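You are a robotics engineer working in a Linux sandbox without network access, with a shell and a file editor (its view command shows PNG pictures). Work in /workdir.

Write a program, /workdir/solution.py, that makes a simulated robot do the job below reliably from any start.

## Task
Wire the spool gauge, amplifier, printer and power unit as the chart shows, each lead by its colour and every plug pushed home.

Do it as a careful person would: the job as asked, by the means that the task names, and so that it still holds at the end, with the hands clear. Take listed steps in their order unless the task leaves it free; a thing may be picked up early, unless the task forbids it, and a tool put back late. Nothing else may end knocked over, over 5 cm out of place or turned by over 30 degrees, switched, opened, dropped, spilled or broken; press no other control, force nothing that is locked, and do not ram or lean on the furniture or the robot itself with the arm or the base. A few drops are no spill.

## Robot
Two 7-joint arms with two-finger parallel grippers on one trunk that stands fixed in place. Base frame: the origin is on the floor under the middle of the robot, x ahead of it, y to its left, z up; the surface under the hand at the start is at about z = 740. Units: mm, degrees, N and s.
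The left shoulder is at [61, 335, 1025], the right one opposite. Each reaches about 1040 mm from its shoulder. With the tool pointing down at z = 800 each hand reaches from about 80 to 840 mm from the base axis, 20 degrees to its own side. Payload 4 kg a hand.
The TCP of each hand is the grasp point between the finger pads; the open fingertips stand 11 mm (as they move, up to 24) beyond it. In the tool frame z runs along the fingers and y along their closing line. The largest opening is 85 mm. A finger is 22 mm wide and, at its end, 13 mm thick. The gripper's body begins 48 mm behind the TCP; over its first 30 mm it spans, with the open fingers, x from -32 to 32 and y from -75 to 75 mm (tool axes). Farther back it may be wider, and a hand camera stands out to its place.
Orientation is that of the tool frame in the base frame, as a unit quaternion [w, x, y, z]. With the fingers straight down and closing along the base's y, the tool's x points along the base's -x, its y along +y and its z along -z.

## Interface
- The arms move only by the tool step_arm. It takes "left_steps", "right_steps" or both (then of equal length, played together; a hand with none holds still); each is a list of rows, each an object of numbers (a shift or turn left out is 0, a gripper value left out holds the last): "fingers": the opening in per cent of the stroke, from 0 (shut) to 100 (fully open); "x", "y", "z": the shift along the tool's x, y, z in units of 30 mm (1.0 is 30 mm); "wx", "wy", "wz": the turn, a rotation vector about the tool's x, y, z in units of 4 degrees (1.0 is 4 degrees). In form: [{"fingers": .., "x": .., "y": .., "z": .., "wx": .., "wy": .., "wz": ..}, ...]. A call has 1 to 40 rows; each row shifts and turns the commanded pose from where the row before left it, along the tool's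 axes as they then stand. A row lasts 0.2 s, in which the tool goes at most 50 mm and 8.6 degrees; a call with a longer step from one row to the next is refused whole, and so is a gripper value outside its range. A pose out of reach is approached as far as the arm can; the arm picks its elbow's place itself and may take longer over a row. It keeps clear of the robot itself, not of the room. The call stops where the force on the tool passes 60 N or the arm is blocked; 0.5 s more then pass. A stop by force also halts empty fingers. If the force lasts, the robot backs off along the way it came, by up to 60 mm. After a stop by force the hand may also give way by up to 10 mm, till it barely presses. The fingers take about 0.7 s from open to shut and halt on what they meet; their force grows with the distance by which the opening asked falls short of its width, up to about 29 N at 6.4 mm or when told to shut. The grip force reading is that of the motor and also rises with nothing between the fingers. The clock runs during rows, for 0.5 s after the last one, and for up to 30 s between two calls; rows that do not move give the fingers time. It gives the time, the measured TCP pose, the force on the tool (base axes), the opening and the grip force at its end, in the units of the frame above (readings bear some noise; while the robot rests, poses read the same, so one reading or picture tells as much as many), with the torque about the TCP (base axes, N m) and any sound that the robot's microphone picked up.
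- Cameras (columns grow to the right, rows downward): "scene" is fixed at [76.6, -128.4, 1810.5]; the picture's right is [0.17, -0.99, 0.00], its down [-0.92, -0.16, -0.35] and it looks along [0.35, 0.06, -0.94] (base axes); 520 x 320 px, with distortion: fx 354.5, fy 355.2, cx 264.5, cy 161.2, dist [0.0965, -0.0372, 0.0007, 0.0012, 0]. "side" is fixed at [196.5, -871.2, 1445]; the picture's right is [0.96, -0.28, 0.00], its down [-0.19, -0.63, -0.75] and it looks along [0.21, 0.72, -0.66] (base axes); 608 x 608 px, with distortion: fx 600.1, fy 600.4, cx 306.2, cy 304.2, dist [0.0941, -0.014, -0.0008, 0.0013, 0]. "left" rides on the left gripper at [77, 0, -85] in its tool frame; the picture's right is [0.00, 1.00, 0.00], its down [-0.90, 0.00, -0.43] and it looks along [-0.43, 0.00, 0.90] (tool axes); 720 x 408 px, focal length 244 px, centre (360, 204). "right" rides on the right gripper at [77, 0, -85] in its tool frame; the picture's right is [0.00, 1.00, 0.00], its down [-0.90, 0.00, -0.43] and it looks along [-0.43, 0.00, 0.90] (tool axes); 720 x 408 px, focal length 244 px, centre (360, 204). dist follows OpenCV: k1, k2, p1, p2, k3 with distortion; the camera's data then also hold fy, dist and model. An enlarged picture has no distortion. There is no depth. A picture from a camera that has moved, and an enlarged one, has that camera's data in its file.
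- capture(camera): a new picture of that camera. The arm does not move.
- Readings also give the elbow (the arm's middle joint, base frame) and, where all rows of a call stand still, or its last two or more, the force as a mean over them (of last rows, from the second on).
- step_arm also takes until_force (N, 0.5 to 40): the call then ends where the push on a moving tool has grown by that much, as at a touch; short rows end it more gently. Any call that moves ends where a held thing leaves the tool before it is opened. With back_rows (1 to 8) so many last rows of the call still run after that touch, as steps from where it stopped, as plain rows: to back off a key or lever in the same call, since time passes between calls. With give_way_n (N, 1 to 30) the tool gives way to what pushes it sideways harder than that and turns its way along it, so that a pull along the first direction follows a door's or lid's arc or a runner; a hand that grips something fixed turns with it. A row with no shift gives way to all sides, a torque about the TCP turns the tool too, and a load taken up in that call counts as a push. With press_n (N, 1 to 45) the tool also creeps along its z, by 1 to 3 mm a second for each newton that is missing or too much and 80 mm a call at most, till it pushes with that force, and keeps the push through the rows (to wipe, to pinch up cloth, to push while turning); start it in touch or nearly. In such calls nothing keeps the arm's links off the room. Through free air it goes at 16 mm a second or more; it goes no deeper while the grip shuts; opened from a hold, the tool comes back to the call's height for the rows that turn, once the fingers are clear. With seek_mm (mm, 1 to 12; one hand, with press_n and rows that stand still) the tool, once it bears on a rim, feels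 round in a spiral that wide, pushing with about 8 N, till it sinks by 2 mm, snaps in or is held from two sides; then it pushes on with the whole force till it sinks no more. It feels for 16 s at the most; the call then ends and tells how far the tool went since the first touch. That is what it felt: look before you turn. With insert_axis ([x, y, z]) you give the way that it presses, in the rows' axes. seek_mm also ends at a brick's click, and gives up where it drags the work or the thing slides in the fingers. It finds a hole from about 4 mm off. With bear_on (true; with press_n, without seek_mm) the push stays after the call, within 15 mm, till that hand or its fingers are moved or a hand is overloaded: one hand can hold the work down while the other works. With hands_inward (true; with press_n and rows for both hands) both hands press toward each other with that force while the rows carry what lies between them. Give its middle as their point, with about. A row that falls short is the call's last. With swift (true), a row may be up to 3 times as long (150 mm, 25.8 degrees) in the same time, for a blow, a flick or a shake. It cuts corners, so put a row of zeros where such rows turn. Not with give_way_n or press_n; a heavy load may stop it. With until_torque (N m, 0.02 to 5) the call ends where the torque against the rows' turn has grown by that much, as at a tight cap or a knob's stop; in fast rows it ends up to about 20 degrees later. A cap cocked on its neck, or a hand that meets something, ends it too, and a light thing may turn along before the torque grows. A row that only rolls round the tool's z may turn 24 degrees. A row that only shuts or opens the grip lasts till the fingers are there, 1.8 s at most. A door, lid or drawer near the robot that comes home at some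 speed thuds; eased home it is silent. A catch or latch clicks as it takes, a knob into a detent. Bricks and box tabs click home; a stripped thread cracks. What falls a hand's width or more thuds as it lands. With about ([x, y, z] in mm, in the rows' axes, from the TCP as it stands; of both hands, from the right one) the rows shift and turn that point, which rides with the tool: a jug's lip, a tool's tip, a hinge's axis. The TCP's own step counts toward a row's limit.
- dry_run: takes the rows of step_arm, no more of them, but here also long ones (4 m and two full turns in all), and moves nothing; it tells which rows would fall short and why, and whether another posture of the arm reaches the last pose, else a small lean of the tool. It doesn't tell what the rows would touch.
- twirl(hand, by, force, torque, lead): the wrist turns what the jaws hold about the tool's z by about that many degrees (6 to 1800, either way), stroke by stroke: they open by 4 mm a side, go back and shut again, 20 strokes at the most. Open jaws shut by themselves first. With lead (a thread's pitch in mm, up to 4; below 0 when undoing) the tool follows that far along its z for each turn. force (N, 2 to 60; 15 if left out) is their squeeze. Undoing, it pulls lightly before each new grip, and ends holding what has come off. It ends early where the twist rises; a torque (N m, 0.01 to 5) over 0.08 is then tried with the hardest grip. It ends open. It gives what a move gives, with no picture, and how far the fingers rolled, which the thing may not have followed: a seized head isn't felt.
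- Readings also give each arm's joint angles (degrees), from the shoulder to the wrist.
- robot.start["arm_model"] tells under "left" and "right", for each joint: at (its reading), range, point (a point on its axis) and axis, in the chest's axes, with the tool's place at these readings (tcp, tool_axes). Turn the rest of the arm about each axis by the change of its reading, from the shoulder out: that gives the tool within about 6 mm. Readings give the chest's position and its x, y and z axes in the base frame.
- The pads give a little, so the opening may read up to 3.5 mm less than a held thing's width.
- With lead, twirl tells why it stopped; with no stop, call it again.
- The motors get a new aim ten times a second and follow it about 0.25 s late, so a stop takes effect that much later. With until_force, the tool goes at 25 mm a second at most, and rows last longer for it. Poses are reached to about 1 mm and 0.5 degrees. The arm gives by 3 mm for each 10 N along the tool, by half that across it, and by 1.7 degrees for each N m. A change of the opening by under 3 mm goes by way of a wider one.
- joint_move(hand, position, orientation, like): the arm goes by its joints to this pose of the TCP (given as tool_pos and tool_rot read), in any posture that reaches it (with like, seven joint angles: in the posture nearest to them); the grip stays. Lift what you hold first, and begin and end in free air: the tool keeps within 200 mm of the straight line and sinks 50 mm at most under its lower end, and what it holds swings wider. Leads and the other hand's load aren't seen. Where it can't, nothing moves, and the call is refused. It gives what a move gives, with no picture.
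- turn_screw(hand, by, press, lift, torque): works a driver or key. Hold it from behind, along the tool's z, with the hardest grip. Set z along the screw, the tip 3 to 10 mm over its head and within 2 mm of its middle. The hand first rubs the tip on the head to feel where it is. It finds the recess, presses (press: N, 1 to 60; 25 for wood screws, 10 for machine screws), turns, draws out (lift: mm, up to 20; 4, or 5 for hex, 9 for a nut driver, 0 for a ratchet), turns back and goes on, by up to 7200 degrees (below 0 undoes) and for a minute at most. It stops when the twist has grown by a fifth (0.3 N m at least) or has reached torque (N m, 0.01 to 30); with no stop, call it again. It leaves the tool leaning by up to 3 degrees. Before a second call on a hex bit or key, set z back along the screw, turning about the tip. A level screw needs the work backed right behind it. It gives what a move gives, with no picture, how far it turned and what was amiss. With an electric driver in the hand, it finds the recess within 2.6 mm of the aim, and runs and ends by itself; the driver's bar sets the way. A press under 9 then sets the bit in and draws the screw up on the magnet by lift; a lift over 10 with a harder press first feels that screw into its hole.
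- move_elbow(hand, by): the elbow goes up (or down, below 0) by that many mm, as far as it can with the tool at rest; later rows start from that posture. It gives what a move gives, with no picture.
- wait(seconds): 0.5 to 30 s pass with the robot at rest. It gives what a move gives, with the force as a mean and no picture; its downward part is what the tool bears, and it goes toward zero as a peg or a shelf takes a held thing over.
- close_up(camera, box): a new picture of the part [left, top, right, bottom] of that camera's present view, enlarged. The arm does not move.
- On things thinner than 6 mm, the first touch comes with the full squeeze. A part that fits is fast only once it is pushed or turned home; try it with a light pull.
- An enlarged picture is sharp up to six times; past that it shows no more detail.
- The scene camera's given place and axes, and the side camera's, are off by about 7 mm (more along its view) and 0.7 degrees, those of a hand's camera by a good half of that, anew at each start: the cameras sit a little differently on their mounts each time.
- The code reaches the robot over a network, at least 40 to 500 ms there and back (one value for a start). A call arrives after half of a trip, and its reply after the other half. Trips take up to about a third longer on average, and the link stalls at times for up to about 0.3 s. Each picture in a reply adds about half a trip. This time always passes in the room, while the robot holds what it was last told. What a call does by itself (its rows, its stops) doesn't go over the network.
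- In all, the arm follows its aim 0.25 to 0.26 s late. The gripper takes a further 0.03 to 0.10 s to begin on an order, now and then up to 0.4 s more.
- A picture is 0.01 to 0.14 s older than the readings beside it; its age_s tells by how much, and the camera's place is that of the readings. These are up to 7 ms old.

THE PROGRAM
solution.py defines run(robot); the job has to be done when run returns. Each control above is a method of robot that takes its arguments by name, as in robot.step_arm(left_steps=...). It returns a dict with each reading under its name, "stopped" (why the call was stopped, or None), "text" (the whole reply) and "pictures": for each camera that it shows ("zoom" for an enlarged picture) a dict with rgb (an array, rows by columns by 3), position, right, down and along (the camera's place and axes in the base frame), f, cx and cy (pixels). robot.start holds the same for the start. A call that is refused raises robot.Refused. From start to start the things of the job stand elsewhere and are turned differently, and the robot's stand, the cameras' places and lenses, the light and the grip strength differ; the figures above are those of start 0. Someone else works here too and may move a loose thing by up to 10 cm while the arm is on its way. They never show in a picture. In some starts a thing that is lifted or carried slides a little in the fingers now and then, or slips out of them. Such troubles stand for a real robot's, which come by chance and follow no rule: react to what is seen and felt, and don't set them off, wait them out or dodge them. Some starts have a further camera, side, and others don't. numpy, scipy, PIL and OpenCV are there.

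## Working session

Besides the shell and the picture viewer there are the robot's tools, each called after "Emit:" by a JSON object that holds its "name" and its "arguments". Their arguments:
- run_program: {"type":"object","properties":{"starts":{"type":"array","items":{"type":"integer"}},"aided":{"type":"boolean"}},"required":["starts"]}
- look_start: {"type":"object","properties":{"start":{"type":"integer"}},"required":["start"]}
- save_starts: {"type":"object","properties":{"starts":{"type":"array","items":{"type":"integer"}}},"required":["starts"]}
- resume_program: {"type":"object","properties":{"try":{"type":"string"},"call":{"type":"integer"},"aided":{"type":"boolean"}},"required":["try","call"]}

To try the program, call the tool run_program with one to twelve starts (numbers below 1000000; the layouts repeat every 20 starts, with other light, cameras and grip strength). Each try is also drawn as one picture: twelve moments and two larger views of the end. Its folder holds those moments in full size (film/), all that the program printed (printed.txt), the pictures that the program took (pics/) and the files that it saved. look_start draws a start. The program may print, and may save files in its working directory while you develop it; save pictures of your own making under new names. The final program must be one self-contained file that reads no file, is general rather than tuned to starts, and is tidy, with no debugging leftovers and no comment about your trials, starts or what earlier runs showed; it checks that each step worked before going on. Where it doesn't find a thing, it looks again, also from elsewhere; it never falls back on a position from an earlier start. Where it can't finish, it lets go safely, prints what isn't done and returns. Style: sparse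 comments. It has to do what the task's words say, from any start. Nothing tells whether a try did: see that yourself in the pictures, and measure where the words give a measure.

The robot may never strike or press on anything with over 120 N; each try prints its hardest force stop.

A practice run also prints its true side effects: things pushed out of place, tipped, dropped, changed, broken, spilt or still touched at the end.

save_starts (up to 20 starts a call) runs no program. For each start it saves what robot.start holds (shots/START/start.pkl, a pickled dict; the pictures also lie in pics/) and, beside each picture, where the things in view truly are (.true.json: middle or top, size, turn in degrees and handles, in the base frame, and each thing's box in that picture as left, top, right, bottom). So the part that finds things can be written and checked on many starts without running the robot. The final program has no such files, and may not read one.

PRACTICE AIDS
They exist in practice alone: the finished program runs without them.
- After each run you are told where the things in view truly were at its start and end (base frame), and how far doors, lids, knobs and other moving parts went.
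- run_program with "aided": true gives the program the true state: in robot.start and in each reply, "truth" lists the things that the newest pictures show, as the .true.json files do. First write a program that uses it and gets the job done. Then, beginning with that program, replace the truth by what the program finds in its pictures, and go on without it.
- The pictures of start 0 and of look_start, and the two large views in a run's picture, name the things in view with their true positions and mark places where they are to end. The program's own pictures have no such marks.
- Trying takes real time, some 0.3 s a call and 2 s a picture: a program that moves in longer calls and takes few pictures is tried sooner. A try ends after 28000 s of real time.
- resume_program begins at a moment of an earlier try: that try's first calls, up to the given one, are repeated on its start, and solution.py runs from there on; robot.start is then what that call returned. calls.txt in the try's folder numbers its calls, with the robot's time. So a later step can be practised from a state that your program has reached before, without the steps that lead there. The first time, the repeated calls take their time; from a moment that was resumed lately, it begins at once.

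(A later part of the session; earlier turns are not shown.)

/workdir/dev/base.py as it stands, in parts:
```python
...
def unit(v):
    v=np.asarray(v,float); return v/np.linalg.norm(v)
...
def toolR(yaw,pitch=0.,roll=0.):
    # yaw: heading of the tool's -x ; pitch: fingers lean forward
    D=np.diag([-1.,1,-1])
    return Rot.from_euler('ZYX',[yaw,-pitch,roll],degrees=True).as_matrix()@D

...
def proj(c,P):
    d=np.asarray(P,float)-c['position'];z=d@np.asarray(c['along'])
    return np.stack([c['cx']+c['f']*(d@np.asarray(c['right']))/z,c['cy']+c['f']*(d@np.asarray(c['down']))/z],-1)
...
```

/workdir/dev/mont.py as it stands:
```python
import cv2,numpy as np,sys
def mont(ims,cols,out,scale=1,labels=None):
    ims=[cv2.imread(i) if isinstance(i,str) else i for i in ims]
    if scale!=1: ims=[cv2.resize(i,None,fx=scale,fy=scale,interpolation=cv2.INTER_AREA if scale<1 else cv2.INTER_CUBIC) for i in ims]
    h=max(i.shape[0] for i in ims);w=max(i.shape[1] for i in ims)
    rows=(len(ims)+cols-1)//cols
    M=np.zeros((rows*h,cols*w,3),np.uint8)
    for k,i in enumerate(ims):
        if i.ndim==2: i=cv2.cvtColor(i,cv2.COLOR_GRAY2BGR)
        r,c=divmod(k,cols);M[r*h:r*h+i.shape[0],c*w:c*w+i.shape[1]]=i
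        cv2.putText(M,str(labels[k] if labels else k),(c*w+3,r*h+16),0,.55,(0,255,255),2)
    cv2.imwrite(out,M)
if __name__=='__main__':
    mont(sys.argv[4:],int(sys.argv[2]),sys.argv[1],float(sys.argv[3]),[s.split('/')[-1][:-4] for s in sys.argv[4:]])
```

Emit:
{"name": "run_program", "arguments": {"starts": [0], "aided": true}}

```text
start 0: the program ran to its end; ended at 27 s after 23 calls; force stops 0; side effects: none; picture: runs/004_start0/film.png
truly, at the start (base frame, mm): red lead middle [497.0, 36.0, 743.0]; red plug middle [491.0, 310.0, 747.0], turned 2.0 degrees; red plug middle [470.0, -236.0, 747.0], turned 165.0 degrees; yellow lead middle [326.0, -37.0, 743.0]; yellow plug middle [339.0, 237.0, 747.0], turned -2.0 degrees; yellow plug middle [318.0, -312.0, 747.0], turned 178.0 degrees; green lead middle [416.0, 35.0, 743.0]; green plug middle [417.0, 309.0, 747.0], turned -1.0 degrees; green plug middle [405.0, -240.0, 747.0], turned 176.0 degrees; blue lead middle [295.0, -218.0, 743.0]; blue plug middle [280.0, 56.0, 747.0], turned 2.0 degrees; blue plug middle [304.0, -493.0, 747.0], turned -178.0 degrees; white lead middle [493.0, -313.0, 743.0]; white plug middle [534.0, -84.0, 746.0], turned -9.0 degrees; white plug middle [450.0, -542.0, 746.0], turned 170.0 degrees; black lead middle [407.0, -114.0, 744.0]
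truly, at the end (base frame, mm): red lead middle [482.0, 33.0, 752.0]; red plug middle [574.0, 247.0, 781.0], turned -88.0 degrees; red plug middle [470.0, -238.0, 747.0], turned 175.0 degrees; yellow lead middle [326.0, -37.0, 743.0]; yellow plug middle [339.0, 237.0, 747.0], turned -2.0 degrees; yellow plug middle [318.0, -312.0, 747.0], turned 178.0 degrees; green lead middle [416.0, 35.0, 743.0]; green plug middle [417.0, 309.0, 747.0], turned -1.0 degrees; green plug middle [405.0, -240.0, 747.0], turned 176.0 degrees; blue lead middle [295.0, -218.0, 743.0]; blue plug middle [280.0, 56.0, 747.0], turned 2.0 degrees; blue plug middle [304.0, -493.0, 747.0], turned -178.0 degrees; white lead middle [493.0, -313.0, 743.0]; white plug middle [534.0, -84.0, 746.0], turned -9.0 degrees; white plug middle [450.0, -542.0, 746.0], turned 170.0 degrees; black lead middle [407.0, -114.0, 744.0]
.5, -1.0] T [-0.02, 0.02, 0.06] w 14.7 29.0 [-5.1, 41.8, -24.6, 103.2, 39.5, 31.6, 134.4] stopped in row 5 (left hand): it sank and bears again, or is held from two sides; the commanded pose is now the measured one ["left joints allow a turn about the tool's z of: [60.0, -360.0]", 'the left tool went since the first touch: [11.6, 4.1, 3.9]', 'heard: snap', 'stopped in row 5 (left hand): it sank and bears again, or is held from two sides; the commanded pose is now the measured one']
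h [('red lead', [482.0, 33.0, 752.0], None, None), ('red plug', [574.0, 247.0, 781.0], -88.0, 88), ('red plug', [470.0, -238.0, 747.0], 175.0, 90), ('yellow lead', [326.0, -37.0, 743.0], None, None), ('yellow plug', [339.0, 237.0, 747.0], -2.0, 90), ('yellow plug', [318.0, -312.0, 747.0], 178.0, 90), ('green lead', [416.0, 35.0, 743.0], None, None), ('green plug', [417.0, 309.0, 747.0], -1.0, 90), ('green plug', [405.0, -240.0, 747.0], 176.0, 90), ('blue lead', [295.0, -218.0, 743.0], None, None), ('blue plug', [280.0, 56.0, 747.0], 2.0, 90), ('blue plug', [304.0, -493.0, 747.0], -178.0, 90), ('white lead', [493.0, -313.0, 743.0], None, None), ('white plug', [534.0, -84.0, 746.0], -9.0, 90), ('white plug', [450.0, -542.0, 746.0], 170.0, 90), ('black lead', [407.0, -114.0, 744.0], None, None)]
open 25.6 [570.5, 246.5, 800.9] F [-0.1, 0.4, 0.4] T [0.01, -0.01, -0.05] w 27.7 0.1 [-5.1, 41.7, -24.6, 103.2, 39.5, 31.6, 134.4] None ["left joints allow a turn about the tool's z of: [60.0, -360.0]"]
back 26.9 [563.8, 246.0, 850.4] F [-0.8, 0.3, 1.7] T [-0.01, 0.03, 0.02] w 27.7 0.1 [-8.3, 36.7, -29.5, 102.2, 35.4, 38.1, 138.1] None ["left joints allow a turn about the tool's z of: [60.0, -360.0]"]
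i [('red lead', [482.0, 33.0, 752.0], None, None), ('red plug', [574.0, 247.0, 781.0], -88.0, 88), ('red plug', [470.0, -238.0, 747.0], 175.0, 90), ('yellow lead', [326.0, -37.0, 743.0], None, None), ('yellow plug', [339.0, 237.0, 747.0], -2.0, 90), ('yellow plug', [318.0, -312.0, 747.0], 178.0, 90), ('green lead', [416.0, 35.0, 743.0], None, None), ('green plug', [417.0, 309.0, 747.0], -1.0, 90), ('green plug', [405.0, -240.0, 747.0], 176.0, 90), ('blue lead', [295.0, -218.0, 743.0], None, None), ('blue plug', [280.0, 56.0, 747.0], 2.0, 90), ('blue plug', [304.0, -493.0, 747.0], -178.0, 90), ('white lead', [493.0, -313.0, 743.0], None, None), ('white plug', [534.0, -84.0, 746.0], -9.0, 90), ('white plug', [450.0, -542.0, 746.0], 170.0, 90), ('black lead', [407.0, -114.0, 744.0], None, None)]
```

```bash
cd /workdir; d=$(ls -d runs/* | tail -1); cat $d/printed.txt; cd $d/pics;  python3 /workdir/dev/mont.py /workdir/v/a.png 3 .75 $(ls *.png | grep -v ^000 | head -12)
```

```text
above 3.4 [490.7, 306.9, 812.4] F [-0.6, 0.1, -1.3] T [-0.04, -0.01, -0.02] w 29.6 0.0 [18.2, 37.1, 7.5, 105.4, 14.8, 42.5, 64.4] None ["left joints allow a turn about the tool's z of: [150.0, -310.0]"]
still 4.6 [491.6, 307.1, 812.5] F [0.3, 0.8, 0.3] T [0.04, 0.03, -0.03] w 29.6 0.1 [18.2, 37.1, 7.5, 105.4, 14.9, 42.3, 64.4] None ["left joints allow a turn about the tool's z of: [150.0, -310.0]"]
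a [('red lead', [497.0, 36.0, 743.0], None, None), ('red plug', [491.0, 310.0, 747.0], 2.0, 90), ('red plug', [470.0, -236.0, 747.0], 165.0, 90), ('yellow lead', [326.0, -37.0, 743.0], None, None), ('yellow plug', [339.0, 237.0, 747.0], -2.0, 90), ('yellow plug', [318.0, -312.0, 747.0], 178.0, 90), ('green lead', [416.0, 35.0, 743.0], None, None), ('green plug', [417.0, 309.0, 747.0], -1.0, 90), ('green plug', [405.0, -240.0, 747.0], 176.0, 90), ('blue lead', [295.0, -218.0, 743.0], None, None), ('blue plug', [280.0, 56.0, 747.0], 2.0, 90), ('blue plug', [304.0, -493.0, 747.0], -178.0, 90), ('white lead', [493.0, -313.0, 743.0], None, None), ('white plug', [534.0, -84.0, 746.0], -9.0, 90), ('white plug', [450.0, -542.0, 746.0], 170.0, 90), ('black lead', [407.0, -114.0, 744.0], None, None)]
down 6.3 [491.1, 305.9, 768.2] F [1.0, -0.6, 0.5] T [-0.03, -0.04, 0.04] w 29.6 0.0 [18.6, 42.3, 7.9, 106.8, 15.7, 36.0, 62.3] None ["left joints allow a turn about the tool's z of: [150.0, -310.0]"]
touch 8.0 [491.5, 304.8, 765.4] F [-0.3, 0.8, 1.6] T [0.04, 0.02, -0.03] w 29.6 0.4 [18.7, 42.7, 7.8, 106.6, 15.7, 35.8, 62.1] stopped in row 6 (left hand): the force on the tool changed by as much as was asked; the commanded pose now lies on the row's line, as far along as the tool got ["left joints allow a turn about the tool's z of: [150.0, -310.0]", "stopped in row 6 (left hand): the force on the tool changed by as much as was asked; the commanded pose now lies on the row's line, as far along as the tool got"]
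up 8.8 [490.9, 305.5, 767.0] F [0.1, -0.5, 0.2] T [-0.02, 0.01, 0.01] w 29.6 0.0 [18.7, 42.4, 7.9, 106.8, 15.8, 35.8, 62.1] None ["left joints allow a turn about the tool's z of: [150.0, -310.0]"]
b [('red lead', [497.0, 36.0, 743.0], None, None), ('red plug', [491.0, 310.0, 747.0], 2.0, 90), ('red plug', [470.0, -236.0, 747.0], 165.0, 90), ('yellow lead', [326.0, -37.0, 743.0], None, None), ('yellow plug', [339.0, 237.0, 747.0], -2.0, 90), ('yellow plug', [318.0, -312.0, 747.0], 178.0, 90), ('green lead', [416.0, 35.0, 743.0], None, None), ('green plug', [417.0, 309.0, 747.0], -1.0, 90), ('green plug', [405.0, -240.0, 747.0], 176.0, 90), ('blue lead', [295.0, -218.0, 743.0], None, None), ('blue plug', [280.0, 56.0, 747.0], 2.0, 90), ('blue plug', [304.0, -493.0, 747.0], -178.0, 90), ('white lead', [493.0, -313.0, 743.0], None, None), ('white plug', [534.0, -84.0, 746.0], -9.0, 90), ('white plug', [450.0, -542.0, 746.0], 170.0, 90), ('black lead', [407.0, -114.0, 744.0], None, None)]
shut 10.3 [491.0, 305.3, 767.0] F [0.8, 0.3, -0.3] T [0.01, -0.01, 0.0] w 14.7 28.7 [18.7, 42.4, 7.8, 106.8, 15.8, 35.9, 62.1] None ["left joints allow a turn about the tool's z of: [150.0, -310.0]"]
c [('red lead', [497.0, 36.0, 743.0], None, None), ('red plug', [491.0, 310.0, 747.0], 2.0, 90), ('red plug', [470.0, -236.0, 747.0], 165.0, 90), ('yellow lead', [326.0, -37.0, 743.0], None, None), ('yellow plug', [339.0, 237.0, 747.0], -2.0, 90), ('yellow plug', [318.0, -312.0, 747.0], 178.0, 90), ('green lead', [416.0, 35.0, 743.0], None, None), ('green plug', [417.0, 309.0, 747.0], -1.0, 90), ('green plug', [405.0, -240.0, 747.0], 176.0, 90), ('blue lead', [295.0, -218.0, 743.0], None, None), ('blue plug', [280.0, 56.0, 747.0], 2.0, 90), ('blue plug', [304.0, -493.0, 747.0], -178.0, 90), ('white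 lead', [493.0, -313.0, 743.0], None, None), ('white plug', [534.0, -84.0, 746.0], -9.0, 90), ('white plug', [450.0, -542.0, 746.0], 170.0, 90), ('black lead', [407.0, -114.0, 744.0], None, None)]
off [ 0.7 -0.2 20.1]
lift 11.8 [489.6, 305.1, 818.2] F [-0.3, 0.4, -0.3] T [0.0, 0.02, 0.02] w 14.7 28.9 [18.0, 36.3, 6.7, 105.5, 15.4, 43.1, 63.8] None ["left joints allow a turn about the tool's z of: [150.0, -310.0]"]
d [('red lead', [494.0, 40.0, 756.0], None, None), ('red plug', [490.0, 310.0, 799.0], 2.0, 90), ('red plug', [471.0, -231.0, 747.0], 169.0, 90), ('yellow lead', [326.0, -37.0, 743.0], None, None), ('yellow plug', [339.0, 237.0, 747.0], -2.0, 90), ('yellow plug', [318.0, -312.0, 747.0], 178.0, 90), ('green lead', [416.0, 35.0, 743.0], None, None), ('green plug', [417.0, 309.0, 747.0], -1.0, 90), ('green plug', [405.0, -240.0, 747.0], 176.0, 90), ('blue lead', [295.0, -218.0, 743.0], None, None), ('blue plug', [280.0, 56.0, 747.0], 2.0, 90), ('blue plug', [304.0, -493.0, 747.0], -178.0, 90), ('white lead', [493.0, -313.0, 743.0], None, None), ('white plug', [534.0, -84.0, 746.0], -9.0, 90), ('white plug', [450.0, -542.0, 746.0], 170.0, 90), ('black lead', [407.0, -114.0, 744.0], None, None)]
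pre 15.3 [529.5, 243.0, 798.3] F [-0.2, -0.3, -0.2] T [0.0, 0.01, 0.0] w 14.7 28.4 [0.0, 36.8, -17.8, 114.4, 44.0, 20.7, 126.7] None ["left joints allow a turn about the tool's z of: [70.0, -360.0]"]
still 16.6 [529.3, 242.9, 798.2] F [-0.3, 0.1, -1.2] T [0.02, -0.01, 0.02] w 14.7 28.8 [0.0, 36.8, -17.8, 114.4, 43.9, 20.6, 126.6] None ["left joints allow a turn about the tool's z of: [70.0, -360.0]"]
e [('red lead', [471.0, 28.0, 750.0], None, None), ('red plug', [534.0, 243.0, 779.0], -90.0, 90), ('red plug', [470.0, -242.0, 747.0], 169.0, 90), ('yellow lead', [326.0, -37.0, 743.0], None, None), ('yellow plug', [339.0, 237.0, 747.0], -2.0, 90), ('yellow plug', [318.0, -312.0, 747.0], 178.0, 90), ('green lead', [416.0, 35.0, 743.0], None, None), ('green plug', [417.0, 309.0, 747.0], -1.0, 90), ('green plug', [405.0, -240.0, 747.0], 176.0, 90), ('blue lead', [295.0, -218.0, 743.0], None, None), ('blue plug', [280.0, 56.0, 747.0], 2.0, 90), ('blue plug', [304.0, -493.0, 747.0], -178.0, 90), ('white lead', [493.0, -313.0, 743.0], None, None), ('white plug', [534.0, -84.0, 746.0], -9.0, 90), ('white plug', [450.0, -542.0, 746.0], 170.0, 90), ('black lead', [407.0, -114.0, 744.0], None, None)]
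{'stopped': None, 'text': 'left hand would fall short: row 2, 3 (row 2: joint 7 at its end (1 is at the shoulder); short by 1.0 mm and 22.0 degrees; no clear posture reaches the last pose from here)', 'left hand would fall short': 'row 2, 3 (row 2: joint 7 at its end (1 is at the shoulder); short by 1.0 mm and 22.0 degrees; no clear posture reaches the last pose from here)', 'truth': [{'name': 'red lead', 'centre': [471.0, 28.0, 750.0], 'corners': [[474.0, -218.0, 747.0], [474.0, -218.0, 747.0], [510.0, 243.0, 778.0], [474.0, 232.0, 772.0]], 'top_z': 778.0}, {'name': 'red plug', 'centre': [534.0, 243.0, 779.0], 'size': [16.0, 16.0, 53.0], 'yaw': -90.0, 'tilt': 90, 'foot_top_z': [768.0, 789.0]}, {'name': 'red plug', 'centre': [470.0, -242.0, 747.0], 'size': [16.0, 16.0, 53.0], 'yaw': 169.0, 'tilt': 90, 'foot_top_z': [737.0, 758.0]}, {'name': 'yellow lead', 'centre': [326.0, -37.0, 743.0], 'corners': [[318.0, -287.0, 747.0], [318.0, -287.0, 747.0], [337.0, 212.0, 747.0], [337.0, 212.0, 747.0]], 'top_z': 747.0}, {'name': 'yellow plug', 'centre': [339.0, 237.0, 747.0], 'size': [16.0, 16.0, 53.0], 'yaw': -2.0, 'tilt': 90, 'foot_top_z': [737.0, 758.0]}, {'name': 'yellow plug', 'centre': [318.0, -312.0, 747.0], 'size': [16.0, 16.0, 53.0], 'yaw': 178.0, 'tilt': 90, 'foot_top_z': [737.0, 758.0]}, {'name': 'green lead', 'centre': [416.0, 35.0, 743.0], 'corners': [[417.0, 285.0, 747.0], [407.0, -215.0, 747.0], [407.0, -215.0, 747.0], [417.0, 285.0, 747.0]], 'top_z': 747.0}, {'name': 'green plug', 'centre': [417.0, 309.0, 747.0], 'size': [16.0, 16.0, 53.0], 'yaw': -1.0, 'tilt': 90, 'foot_top_z': [737.0, 758.0]}, {'name': 'green plug', 'centre': [405.0, -240.0, 747.0], 'size': [16.0, 16.0, 53.0], 'yaw': 176.0, 'tilt': 90, 'foot_top_z': [737.0, 758.0]}, {'name': 'blue lead', 'centre':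 [295.0, -218.0, 743.0], 'corners': [[282.0, 31.0, 747.0], [303.0, -468.0, 747.0], [303.0, -468.0, 747.0], [282.0, 31.0, 747.0]], 'top_z': 747.0}, {'name': 'blue plug', 'centre': [280.0, 56.0, 747.0], 'size': [16.0, 16.0, 53.0], 'yaw': 2.0, 'tilt': 90, 'foot_top_z': [737.0, 758.0]}, {'name': 'blue plug', 'centre': [304.0, -493.0, 747.0], 'size': [16.0, 16.0, 53.0], 'yaw': -178.0, 'tilt': 90, 'foot_top_z': [737.0, 758.0]}, {'name': 'white lead', 'centre': [493.0, -313.0, 743.0], 'corners': [[454.0, -519.0, 746.0], [454.0, -519.0, 746.0], [530.0, -107.0, 746.0], [530.0, -107.0, 746.0]], 'top_z': 746.0}, {'name': 'white plug', 'centre': [534.0, -84.0, 746.0], 'size': [18.0, 12.0, 51.0], 'yaw': -9.0, 'tilt': 90, 'foot_top_z': [740.0, 752.0]}, {'name': 'white plug', 'centre': [450.0, -542.0, 746.0], 'size': [18.0, 12.0, 51.0], 'yaw': 170.0, 'tilt': 90, 'foot_top_z': [740.0, 752.0]}, {'name': 'black lead', 'centre': [407.0, -114.0, 744.0], 'corners': [[366.0, 92.0, 746.0], [452.0, -319.0, 746.0], [452.0, -319.0, 746.0], [366.0, 92.0, 746.0]], 'top_z': 748.0}], 'pictures': {}}
pre 18.1 [553.0, 243.2, 797.3] F [0.4, -0.2, -0.2] T [-0.01, -0.03, 0.03] w 14.7 28.8 [-1.8, 39.0, -19.9, 109.9, 42.9, 23.6, 129.2] None ["left joints allow a turn about the tool's z of: [70.0, -360.0]"]
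g [('red lead', [478.0, 29.0, 750.0], None, None), ('red plug', [558.0, 243.0, 778.0], -90.0, 90), ('red plug', [470.0, -242.0, 747.0], 169.0, 90), ('yellow lead', [326.0, -37.0, 743.0], None, None), ('yellow plug', [339.0, 237.0, 747.0], -2.0, 90), ('yellow plug', [318.0, -312.0, 747.0], 178.0, 90), ('green lead', [416.0, 35.0, 743.0], None, None), ('green plug', [417.0, 309.0, 747.0], -1.0, 90), ('green plug', [405.0, -240.0, 747.0], 176.0, 90), ('blue lead', [295.0, -218.0, 743.0], None, None), ('blue plug', [280.0, 56.0, 747.0], 2.0, 90), ('blue plug', [304.0, -493.0, 747.0], -178.0, 90), ('white lead', [493.0, -313.0, 743.0], None, None), ('white plug', [534.0, -84.0, 746.0], -9.0, 90), ('white plug', [450.0, -542.0, 746.0], 170.0, 90), ('black lead', [407.0, -114.0, 744.0], None, None)]
push 24.5 [570.4, 246.5, 800.8] F [-0.9, 0.5, -1.0] T [-0.02, 0.02, 0.06] w 14.7 29.0 [-5.1, 41.8, -24.6, 103.2, 39.5, 31.6, 134.4] stopped in row 5 (left hand): it sank and bears again, or is held from two sides; the commanded pose is now the measured one ["left joints allow a turn about the tool's z of: [60.0, -360.0]", 'the left tool went since the first touch: [11.6, 4.1, 3.9]', 'heard: snap', 'stopped in row 5 (left hand): it sank and bears again, or is held from two sides; the commanded pose is now the measured one']
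h [('red lead', [482.0, 33.0, 752.0], None, None), ('red plug', [574.0, 247.0, 781.0], -88.0, 88), ('red plug', [470.0, -238.0, 747.0], 175.0, 90), ('yellow lead', [326.0, -37.0, 743.0], None, None), ('yellow plug', [339.0, 237.0, 747.0], -2.0, 90), ('yellow plug', [318.0, -312.0, 747.0], 178.0, 90), ('green lead', [416.0, 35.0, 743.0], None, None), ('green plug', [417.0, 309.0, 747.0], -1.0, 90), ('green plug', [405.0, -240.0, 747.0], 176.0, 90), ('blue lead', [295.0, -218.0, 743.0], None, None), ('blue plug', [280.0, 56.0, 747.0], 2.0, 90), ('blue plug', [304.0, -493.0, 747.0], -178.0, 90), ('white lead', [493.0, -313.0, 743.0], None, None), ('white plug', [534.0, -84.0, 746.0], -9.0, 90), ('white plug', [450.0, -542.0, 746.0], 170.0, 90), ('black lead', [407.0, -114.0, 744.0], None, None)]
open 25.6 [570.5, 246.5, 800.9] F [-0.1, 0.4, 0.4] T [0.01, -0.01, -0.05] w 27.7 0.1 [-5.1, 41.7, -24.6, 103.2, 39.5, 31.6, 134.4] None ["left joints allow a turn about the tool's z of: [60.0, -360.0]"]
back 26.9 [563.8, 246.0, 850.4] F [-0.8, 0.3, 1.7] T [-0.01, 0.03, 0.02] w 27.7 0.1 [-8.3, 36.7, -29.5, 102.2, 35.4, 38.1, 138.1] None ["left joints allow a turn about the tool's z of: [60.0, -360.0]"]
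i [('red lead', [482.0, 33.0, 752.0], None, None), ('red plug', [574.0, 247.0, 781.0], -88.0, 88), ('red plug', [470.0, -238.0, 747.0], 175.0, 90), ('yellow lead', [326.0, -37.0, 743.0], None, None), ('yellow plug', [339.0, 237.0, 747.0], -2.0, 90), ('yellow plug', [318.0, -312.0, 747.0], 178.0, 90), ('green lead', [416.0, 35.0, 743.0], None, None), ('green plug', [417.0, 309.0, 747.0], -1.0, 90), ('green plug', [405.0, -240.0, 747.0], 176.0, 90), ('blue lead', [295.0, -218.0, 743.0], None, None), ('blue plug', [280.0, 56.0, 747.0], 2.0, 90), ('blue plug', [304.0, -493.0, 747.0], -178.0, 90), ('white lead', [493.0, -313.0, 743.0], None, None), ('white plug', [534.0, -84.0, 746.0], -9.0, 90), ('white plug', [450.0, -542.0, 746.0], 170.0, 90), ('black lead', [407.0, -114.0, 744.0], None, None)]
```

View /workdir/v/a.png

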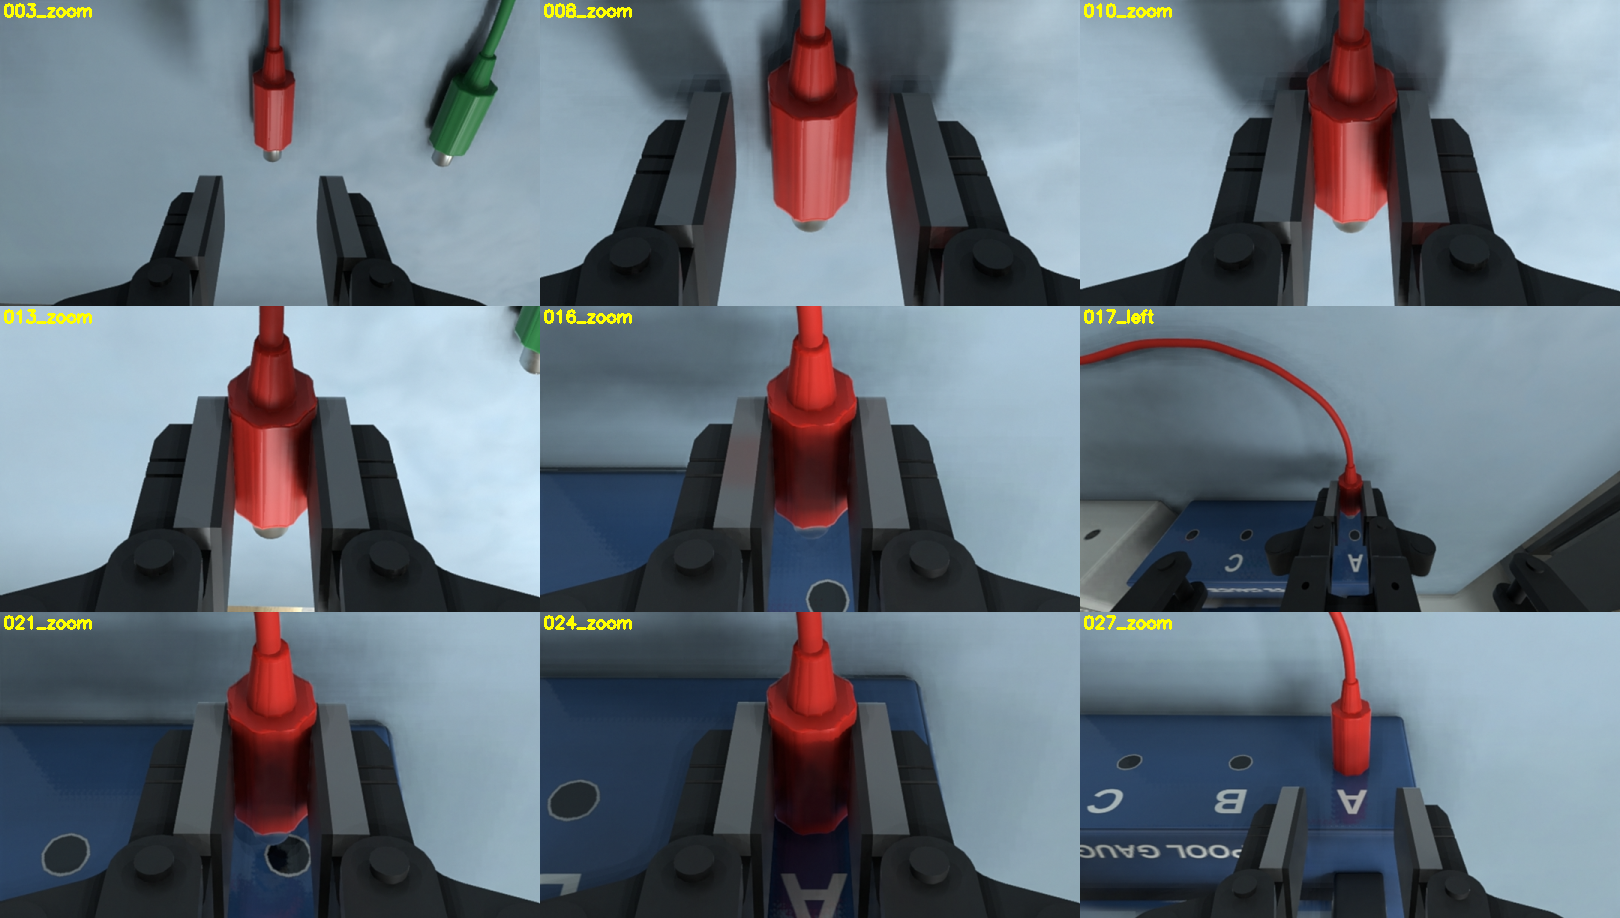

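```bash
cd /workdir; cat > dev/kin.py <<'E'
import sys;sys.path.insert(0,'dev')
from base import *
np.set_printoptions(precision=1,suppress=True,linewidth=160)
st=pickle.load(open('shots/0/start.pkl','rb'))
def rod(a,t):
    K=np.array([[0,-a[2],a[1]],[a[2],0,-a[0]],[-a[1],a[0],0]]);return np.eye(3)+np.sin(t)*K+(1-np.cos(t))*K@K
class Kin:
    def __init__(s,st,side):
        m=st['arm_model'][side];s.at=np.radians(m['at']);s.pt=np.array(m['point'])+st['chest position'];s.ax=np.array([unit(a) for a in m['axis']])
        s.tcp=np.array(m['tcp'])+st['chest position'];s.R=np.array(m['tool_axes']).T
    def fk(s,q):
        R=np.eye(3);t=np.zeros(3);P=[];A=[]
        for i in range(7):
            p=R@s.pt[i]+t;a=R@s.ax[i];P.append(p);A.append(a)
            Q=rod(a,q[i]-s.at[i]);R=Q@R;t=Q@(t-p)+p
        return R@s.tcp+t,R@s.R,np.array(P),np.array(A)
    def ik(s,q,p,R,W=np.ones(7)):
        for it in range(20):
            x,Rc,P,A=s.fk(q);e=np.r_[(p-x)/300,Rot.from_matrix(R@Rc.T).as_rotvec()]
            if np.abs(e).max()<1e-4:break
            J=np.vstack([np.cross(A,x-P).T/300,A.T])*W
            q=q+W*(J.T@np.linalg.solve(J@J.T+1e-4*np.eye(6),e))
        return q
    def path(s,q,p,R,n=30):
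        x,Rc,_,_=s.fk(q);rv=Rot.from_matrix(Rc.T@R).as_rotvec()
        for i in range(1,n+1): q=s.ik(q,x+(p-x)*i/n,Rc@Rot.from_rotvec(rv*i/n).as_matrix())
        return q
if __name__=='__main__':
  for side,seq in [('left',[([490.7,306.9,812.4],toolR(92,15),[18.2,37.1,7.5,105.4,14.8,42.5,64.4]),([491.1,305.9,768.2],toolR(92,15),[18.6,42.3,7.9,106.8,15.7,36.0,62.3]),([489.6,305.1,818.2],toolR(92,15),[18.0,36.3,6.7,105.5,15.4,43.1,63.8]),([529.5,243,798.3],toolR(0,15),[0.0,36.8,-17.8,114.4,44.0,20.7,126.7]),([553.0,243.2,797.3],toolR(0,15),[-1.8,39.0,-19.9,109.9,42.9,23.6,129.2]),([570.4,246.5,800.8],toolR(0,15),[-5.1,41.8,-24.6,103.2,39.5,31.6,134.4])]),
   ('right',[([480.2,-99.9,900.2],toolR(0,30),[6.0,30.4,-47.8,118.7,75.5,44.3,74.6]),([520.3,-159.8,801.2],toolR(0,40),[5.1,47.5,-38.7,131.4,124.3,53.9,34.3]),([520.6,-350.8,800.3],toolR(0,40),[-30.6,45.8,-35.7,140.4,156.4,44.5,36.3]),([472.6,-236.5,800.6],toolR(0,0),[41.7,41.3,43.4,111.0,139.2,-44.2,25.5]),([453.1,-335,802],toolR(0,0),[28.3,38.1,42.3,116.7,139.7,-40.4,40.2]),([447.4,-541.3,800.7],toolR(0,0),[-2.2,41.9,40.5,107.3,142.0,-45.2,63.5])])]:
    K=Kin(st,side);q=K.at
    for p,R,qq in seq:
        q2=K.path(q,np.array(p),R);q=np.radians(qq)
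        print(np.degrees(q2),np.array(qq),K.fk(q)[0]-p)
  for side in('left','right'):
    K=Kin(st,side);x,R,P,A=K.fk(np.zeros(7));print(x,R,P,A,sep='\n')
E
python3 dev/kin.py
```

```text
[ 18.4  37.1   7.6 105.5  14.8  42.4  64.4] [ 18.2  37.1   7.5 105.4  14.8  42.5  64.4] [0.  0.7 0.1]
[ 18.9  42.3   8.2 106.7  15.4  36.1  62.5] [ 18.6  42.3   7.9 106.8  15.7  36.   62.3] [-0.4  0.6 -0.3]
[ 18.4  36.4   7.2 105.4  15.1  43.3  64.1] [ 18.   36.3   6.7 105.5  15.4  43.1  63.8] [ 0.1  0.1 -0.2]
[ -0.5  36.8 -18.3 114.4  43.9  20.7 126.9] [  0.   36.8 -17.8 114.4  44.   20.7 126.7] [-0.1  0.8 -0.5]
[ -2.1  39.  -20.1 109.9  42.7  23.4 129.7] [ -1.8  39.  -19.9 109.9  42.9  23.6 129.2] [-0.   0.4  0.1]
[ -4.   40.3 -22.  106.5  41.7  26.  132.3] [ -5.1  41.8 -24.6 103.2  39.5  31.6 134.4] [ 0.2  0.1 -0.4]
[  0.1  35.1 -58.1 118.6  79.6  51.6  72.2] [  6.   30.4 -47.8 118.7  75.5  44.3  74.6] [-0.6  0.4 -0.2]
[  5.9  47.2 -37.7 131.4 124.6  53.5  33.9] [  5.1  47.5 -38.7 131.4 124.3  53.9  34.3] [-0.2 -0.4 -0.2]
[-30.2  45.7 -35.1 140.5 157.1  44.6  35.8] [-30.6  45.8 -35.7 140.4 156.4  44.5  36.3] [-0.2  0.  -0.2]
[ 42.4  41.7  44.7 110.9 138.5 -44.9  26.2] [ 41.7  41.3  43.4 111.  139.2 -44.2  25.5] [-0.1  1.  -0.4]
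[ 28.8  38.3  42.9 116.6 139.7 -40.8  40. ] [ 28.3  38.1  42.3 116.7 139.7 -40.4  40.2] [ 0.4  0.2 -0.3]
[ -1.8  42.1  41.  107.2 141.7 -45.3  63.6] [ -2.2  41.9  40.5 107.3 142.  -45.2  63.5] [-0.3  0.4  0.2]
[  60.2  328.8 2069.5]
[[-1. -0.  0.]
 [ 0. -1. -0.]
 [ 0. -0.  1.]]
[[  60.1  330.2  896.4]
 [  60.1  335.6 1024.8]
 [  60.1  341.9 1235.2]
 [  60.1  335.6 1445.6]
 [  60.1  329.2 1654. ]
 [  60.1  329.  1760. ]
 [  60.2  328.8 1927.4]]
[[ 0.  0. -1.]
 [ 0.  1.  0.]
 [ 0. -0.  1.]
 [ 0.  1.  0.]
 [ 0. -0.  1.]
 [ 0.  1.  0.]
 [ 0. -0.  1.]]
[  60.2 -328.6 2069.4]
[[-1. -0.  0.]
 [ 0. -1. -0.]
 [ 0. -0.  1.]]
[[  60.1 -329.8  896.4]
 [  60.1 -335.2 1024.8]
 [  60.1 -341.6 1235.2]
 [  60.1 -335.2 1445.5]
 [  60.1 -328.8 1654. ]
 [  60.2 -328.7 1759.9]
 [  60.1 -328.6 1927.3]]
[[ 0.  0.  1.]
 [-0.  1.  0.]
 [-0.  0. -1.]
 [ 0.  1.  0.]
 [-0.  0. -1.]
 [ 0.  1.  0.]
 [-0.  0. -1.]]
```

```bash
cd /workdir; cat > dev/m2.py <<'E'
import sys;sys.path.insert(0,'dev')
from base import *
from mont import mont
ims=[]
for s in range(20):
    st=pickle.load(open(f'shots/{s}/start.pkl','rb'))
    Y,X=np.meshgrid(np.arange(550,-750,-2.5),np.arange(800,180,-2.5))
    P=np.stack([X,Y,np.full_like(X,740)],-1);o=[]
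    for h in('left','right'):
        c=st['pictures'][h];uv=proj(c,P).astype(np.float32)
        o.append(cv2.remap(c['rgb'][...,::-1].copy(),uv[...,0],uv[...,1],cv2.INTER_LINEAR))
    ym=(st['left_tool_pos'][1]+st['right_tool_pos'][1])/2
    im=np.where((Y>ym)[...,None],o[0],o[1]).copy()
    for x in range(200,800,100): cv2.line(im,(0,int((800-x)/2.5)),(12 if x!=600 else 40,int((800-x)/2.5)),(0,0,255))
    cv2.line(im,(220,0),(220,15),(0,0,255))
    ims.append(im)
mont(ims,3,'v/a.png')
E
python3 dev/m2.py
```

```text
(no output)
```

View /workdir/v/a.png

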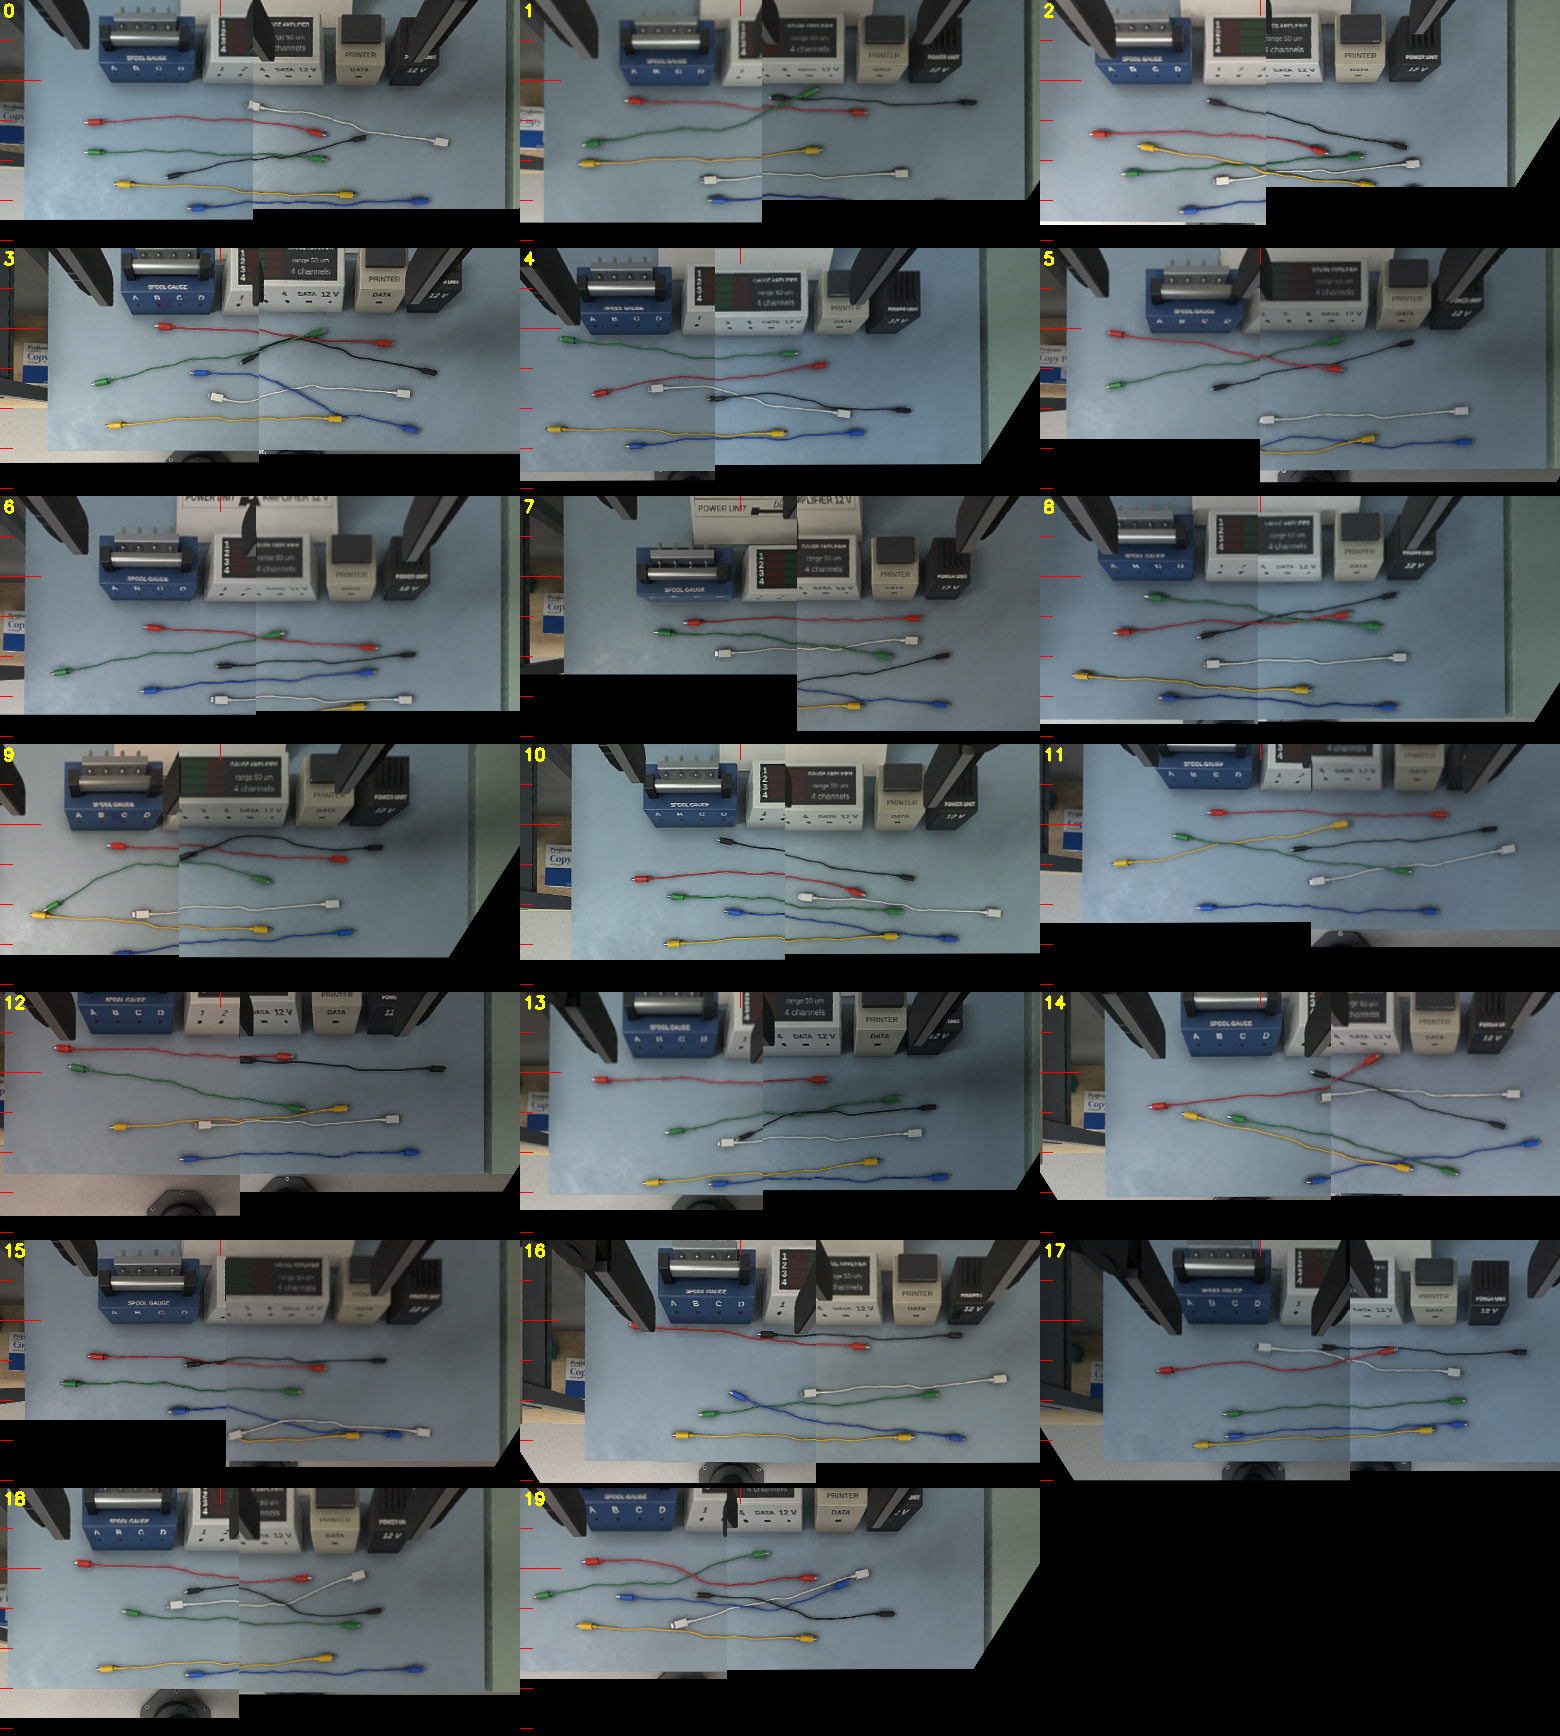

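```bash
cd /workdir; cat > dev/coarse.py <<'E'
def sample(img,c,P):
    uv=proj(c,P).astype(np.float32)
    return cv2.remap(img,uv[...,0],uv[...,1],cv2.INTER_LINEAR)
def find_amp(c):
    g=c['rgb'].astype(np.float32).mean(2)
    xs=np.arange(440,800,2.);ys=np.arange(-650,450,2.)
    X,Y=np.meshgrid(xs,ys,indexing='ij');P=np.stack([X,Y,np.full_like(X,781)],-1)
    inner=sample(g,c,P)
    outer=np.min([sample(g,c,P+[0,13*np.cos(a),13*np.sin(a)]) for a in np.arange(8)*np.pi/4],0)
    s=np.clip((outer-inner)/(outer+40),0,.3)
    s=cv2.dilate(s,np.ones((3,3)))
    n=len(ys)-120
    st=np.sort([s[:,24*k:24*k+n] for k in range(6)],0)[:5].mean(0)
    st=cv2.GaussianBlur(st,(0,0),1)
    i,j=np.unravel_index(st.argmax(),st.shape);b=st[i,j];st[max(0,i-6):i+7,max(0,j-6):j+7]=0
    return xs[i],ys[j]+120,b,st.max()
E
cat > dev/m3.py <<'E'
exec(open('dev/base.py').read());exec(open('dev/coarse.py').read())
for s in range(20):
    st=pickle.load(open(f'shots/{s}/start.pkl','rb'))
    t=time.time();print(s,np.round(find_amp(st['pictures']['right']),2),np.round(find_amp(st['pictures']['left']),2),round(time.time()-t,2))
E
python3 dev/m3.py
```

```text
0 [ 5.86e+02 -1.12e+02  2.80e-01  2.70e-01] [ 5.90e+02 -1.04e+02  2.80e-01  2.30e-01] 0.15
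1 [ 5.9e+02 -1.1e+02  2.7e-01  2.2e-01] [ 5.84e+02 -1.00e+02  2.20e-01  1.90e-01] 0.12
2 [ 5.92e+02 -8.00e+00  2.80e-01  2.30e-01] [ 5.88e+02 -8.00e+00  2.70e-01  2.20e-01] 0.13
3 [ 6.38e+02 -1.56e+02  2.50e-01  2.00e-01] [ 6.30e+02 -1.48e+02  2.30e-01  2.10e-01] 0.12
4 [ 5.8e+02 -6.0e+00  2.6e-01  2.2e-01] [5.82e+02 2.00e+00 2.80e-01 2.30e-01] 0.12
5 [ 5.92e+02 -1.08e+02  2.80e-01  2.30e-01] [ 5.84e+02 -1.00e+02  2.30e-01  2.20e-01] 0.12
6 [ 5.36e+02 -9.40e+01  2.40e-01  2.00e-01] [ 5.34e+02 -1.10e+02  2.70e-01  2.20e-01] 0.12
7 [ 5.38e+02 -1.54e+02  2.60e-01  2.20e-01] [ 5.42e+02 -1.62e+02  1.00e-01  9.00e-02] 0.12
8 [ 5.84e+02 -6.00e+00  2.60e-01  2.10e-01] [ 5.86e+02 -1.20e+01  2.90e-01  2.30e-01] 0.12
9 [ 5.92e+02 -4.00e+00  2.80e-01  2.30e-01] [ 5.82e+02 -6.00e+00  2.80e-01  2.40e-01] 0.13
10 [ 5.82e+02 -1.60e+02  2.70e-01  2.40e-01] [ 5.92e+02 -1.60e+02  2.80e-01  2.50e-01] 0.12
11 [ 6.84e+02 -1.54e+02  1.50e-01  1.10e-01] [ 6.82e+02 -1.46e+02  2.60e-01  2.20e-01] 0.12
12 [6.94e+02 1.38e+02 2.20e-01 1.90e-01] [6.92e+02 1.76e+02 2.10e-01 2.00e-01] 0.12
13 [ 6.40e+02 -1.02e+02  2.40e-01  1.80e-01] [ 6.30e+02 -1.04e+02  1.50e-01  1.10e-01] 0.12
14 [ 6.46e+02 -2.02e+02  2.60e-01  2.20e-01] [ 6.4e+02 -2.1e+02  1.9e-01  1.7e-01] 0.11
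15 [ 5.90e+02 -1.06e+02  2.40e-01  2.00e-01] [ 5.90e+02 -1.08e+02  2.70e-01  2.30e-01] 0.11
16 [ 5.86e+02 -2.06e+02  2.90e-01  2.30e-01] [5.88e+02 2.80e+01 1.90e-01 1.90e-01] 0.11
17 [ 5.86e+02 -2.14e+02  2.70e-01  2.20e-01] [ 5.84e+02 -1.92e+02  1.60e-01  1.50e-01] 0.12
18 [ 6.34e+02 -5.60e+01  2.80e-01  2.30e-01] [ 6.42e+02 -5.80e+01  2.70e-01  2.10e-01] 0.12
19 [ 6.88e+02 -6.00e+00  2.40e-01  1.80e-01] [6.90e+02 2.26e+02 2.00e-01 1.80e-01] 0.11
```

```bash
cd /workdir; cat > dev/k2.py <<'E'
import sys;sys.path.insert(0,'dev')
from kin import *
def seed(side,p,R,sw,flip):
    sg=1 if side=='left' else -1
    S=np.array([60,335*sg,1025.]);W=p-R[:,2]*309.5;d=np.linalg.norm(W-S);n=(W-S)/d
    a=(420.8**2-314.4**2+d*d)/(2*d);h=np.sqrt(420.8**2-a*a)
    up=unit(np.array([0,0,1.])-n*n[2]);out=np.cross(up,n)*sg
    E=S+a*n+h*(up*np.cos(np.radians(sw))+out*np.sin(np.radians(sw)))
    u=unit(E-S);f=unit(W-E);y=unit(np.cross(u,f));R3=np.stack([np.cross(y,u),y,u],1)
    q1,q2,q3=Rot.from_matrix(R3).as_euler('ZYZ');q4=np.arccos(u@f)
    R4=R3@Rot.from_rotvec([0,q4,0]).as_matrix()
    q5,q6,q7=Rot.from_matrix(R4.T@R@np.diag([-1,-1,1.])).as_euler('ZYZ')
    if flip:q5+=np.pi;q6=-q6;q7+=np.pi
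    q=np.array([q1,q2,q3,q4,q5,q6,q7])*np.array([-sg,1,sg,1,sg,1,sg])
    return (q+np.pi)%(2*np.pi)-np.pi
if __name__=='__main__':
  for side,sg in(('left',1),('right',-1)):
    K=Kin(st,side)
    for y in(130,230,330,450):
      for sw in(20,35,50):
        p=np.array([400,y*sg,1095.]);q=K.ik(seed(side,p,toolR(0),sw,1),p,toolR(0));print(side,y,sw,np.degrees(q),K.fk(q)[2][3])
E
python3 dev/k2.py
```

```text
left 130 20 [  -9.5   18.6  -55.9   83.5 -164.7  -85.9  -46. ] [ 186.3  359.7 1425.3]
left 130 35 [ -17.8   26.8  -76.    83.3 -154.1  -89.7  -56.8] [ 232.4  396.1 1403.2]
left 130 50 [ -19.2   35.1  -89.4   83.3 -144.8  -95.1  -66.5] [ 279.9  418.9 1372.8]
left 230 20 [ -38.7   16.4  -71.7   89.9 -164.4  -85.   -33.7] [ 142.4  408.5 1430.1]
left 230 35 [ -42.3   24.9  -86.5   89.8 -155.1  -88.7  -44.4] [ 179.4  454.1 1409.1]
left 230 50 [ -41.1   33.5  -97.1   89.9 -146.7  -94.   -54.8] [ 223.3  488.9 1379. ]
left 330 20 [ -61.4   16.1  -78.4   92.  -164.2  -84.9  -18. ] [ 103.9  432.4 1430.8]
left 330 35 [ -62.8   24.3  -90.5   92.  -155.7  -88.4  -28.4] [ 126.3  484.6 1410.9]
left 330 50 [ -60.4   33.1 -100.    92.  -147.4  -93.7  -39.1] [ 159.8  531.6 1380.9]
left 450 20 [ -72.4   17.1  -70.    89.  -163.9  -85.3    1.9] [  86.5  445.4 1428.8]
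left 450 35 [ -76.5   25.3  -85.1   88.9 -154.8  -88.9   -8.6] [  90.   502.4 1407.8]
left 450 50 [ -75.7   33.8  -95.9   88.9 -146.3  -94.2  -18.7] [ 104.8  555.1 1377.9]
right 130 20 [  -9.6   18.6  -55.9   83.6 -164.7  -85.9  -45.9] [ 186.  -359.5 1425.3]
right 130 35 [ -17.8   26.8  -76.1   83.4 -154.1  -89.7  -56.7] [ 232.2 -396.  1403.2]
right 130 50 [ -19.2   35.1  -89.4   83.3 -144.8  -95.1  -66.5] [ 279.7 -418.8 1372.7]
right 230 20 [ -38.7   16.4  -71.7   89.9 -164.4  -85.   -33.6] [ 142.2 -408.3 1430.1]
right 230 35 [ -42.4   24.9  -86.5   89.8 -155.1  -88.7  -44.4] [ 179.2 -453.9 1409. ]
right 230 50 [ -41.1   33.6  -97.1   89.9 -146.6  -94.   -54.7] [ 223.2 -488.8 1378.9]
right 330 20 [ -61.5   16.1  -78.4   92.  -164.2  -84.9  -17.9] [ 103.8 -432.2 1430.7]
right 330 35 [ -62.8   24.4  -90.5   92.  -155.6  -88.4  -28.4] [ 126.1 -484.4 1410.7]
right 330 50 [ -60.4   33.1 -100.    92.  -147.4  -93.7  -39. ] [ 159.7 -531.4 1380.7]
right 450 20 [ -72.4   17.1  -70.    88.9 -163.9  -85.3    2. ] [  86.5 -445.3 1428.7]
right 450 35 [ -76.5   25.4  -85.1   88.8 -154.7  -88.9   -8.5] [  89.9 -502.2 1407.7]
right 450 50 [ -75.7   33.8  -95.9   88.9 -146.3  -94.2  -18.6] [ 104.8 -554.9 1377.7]
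```

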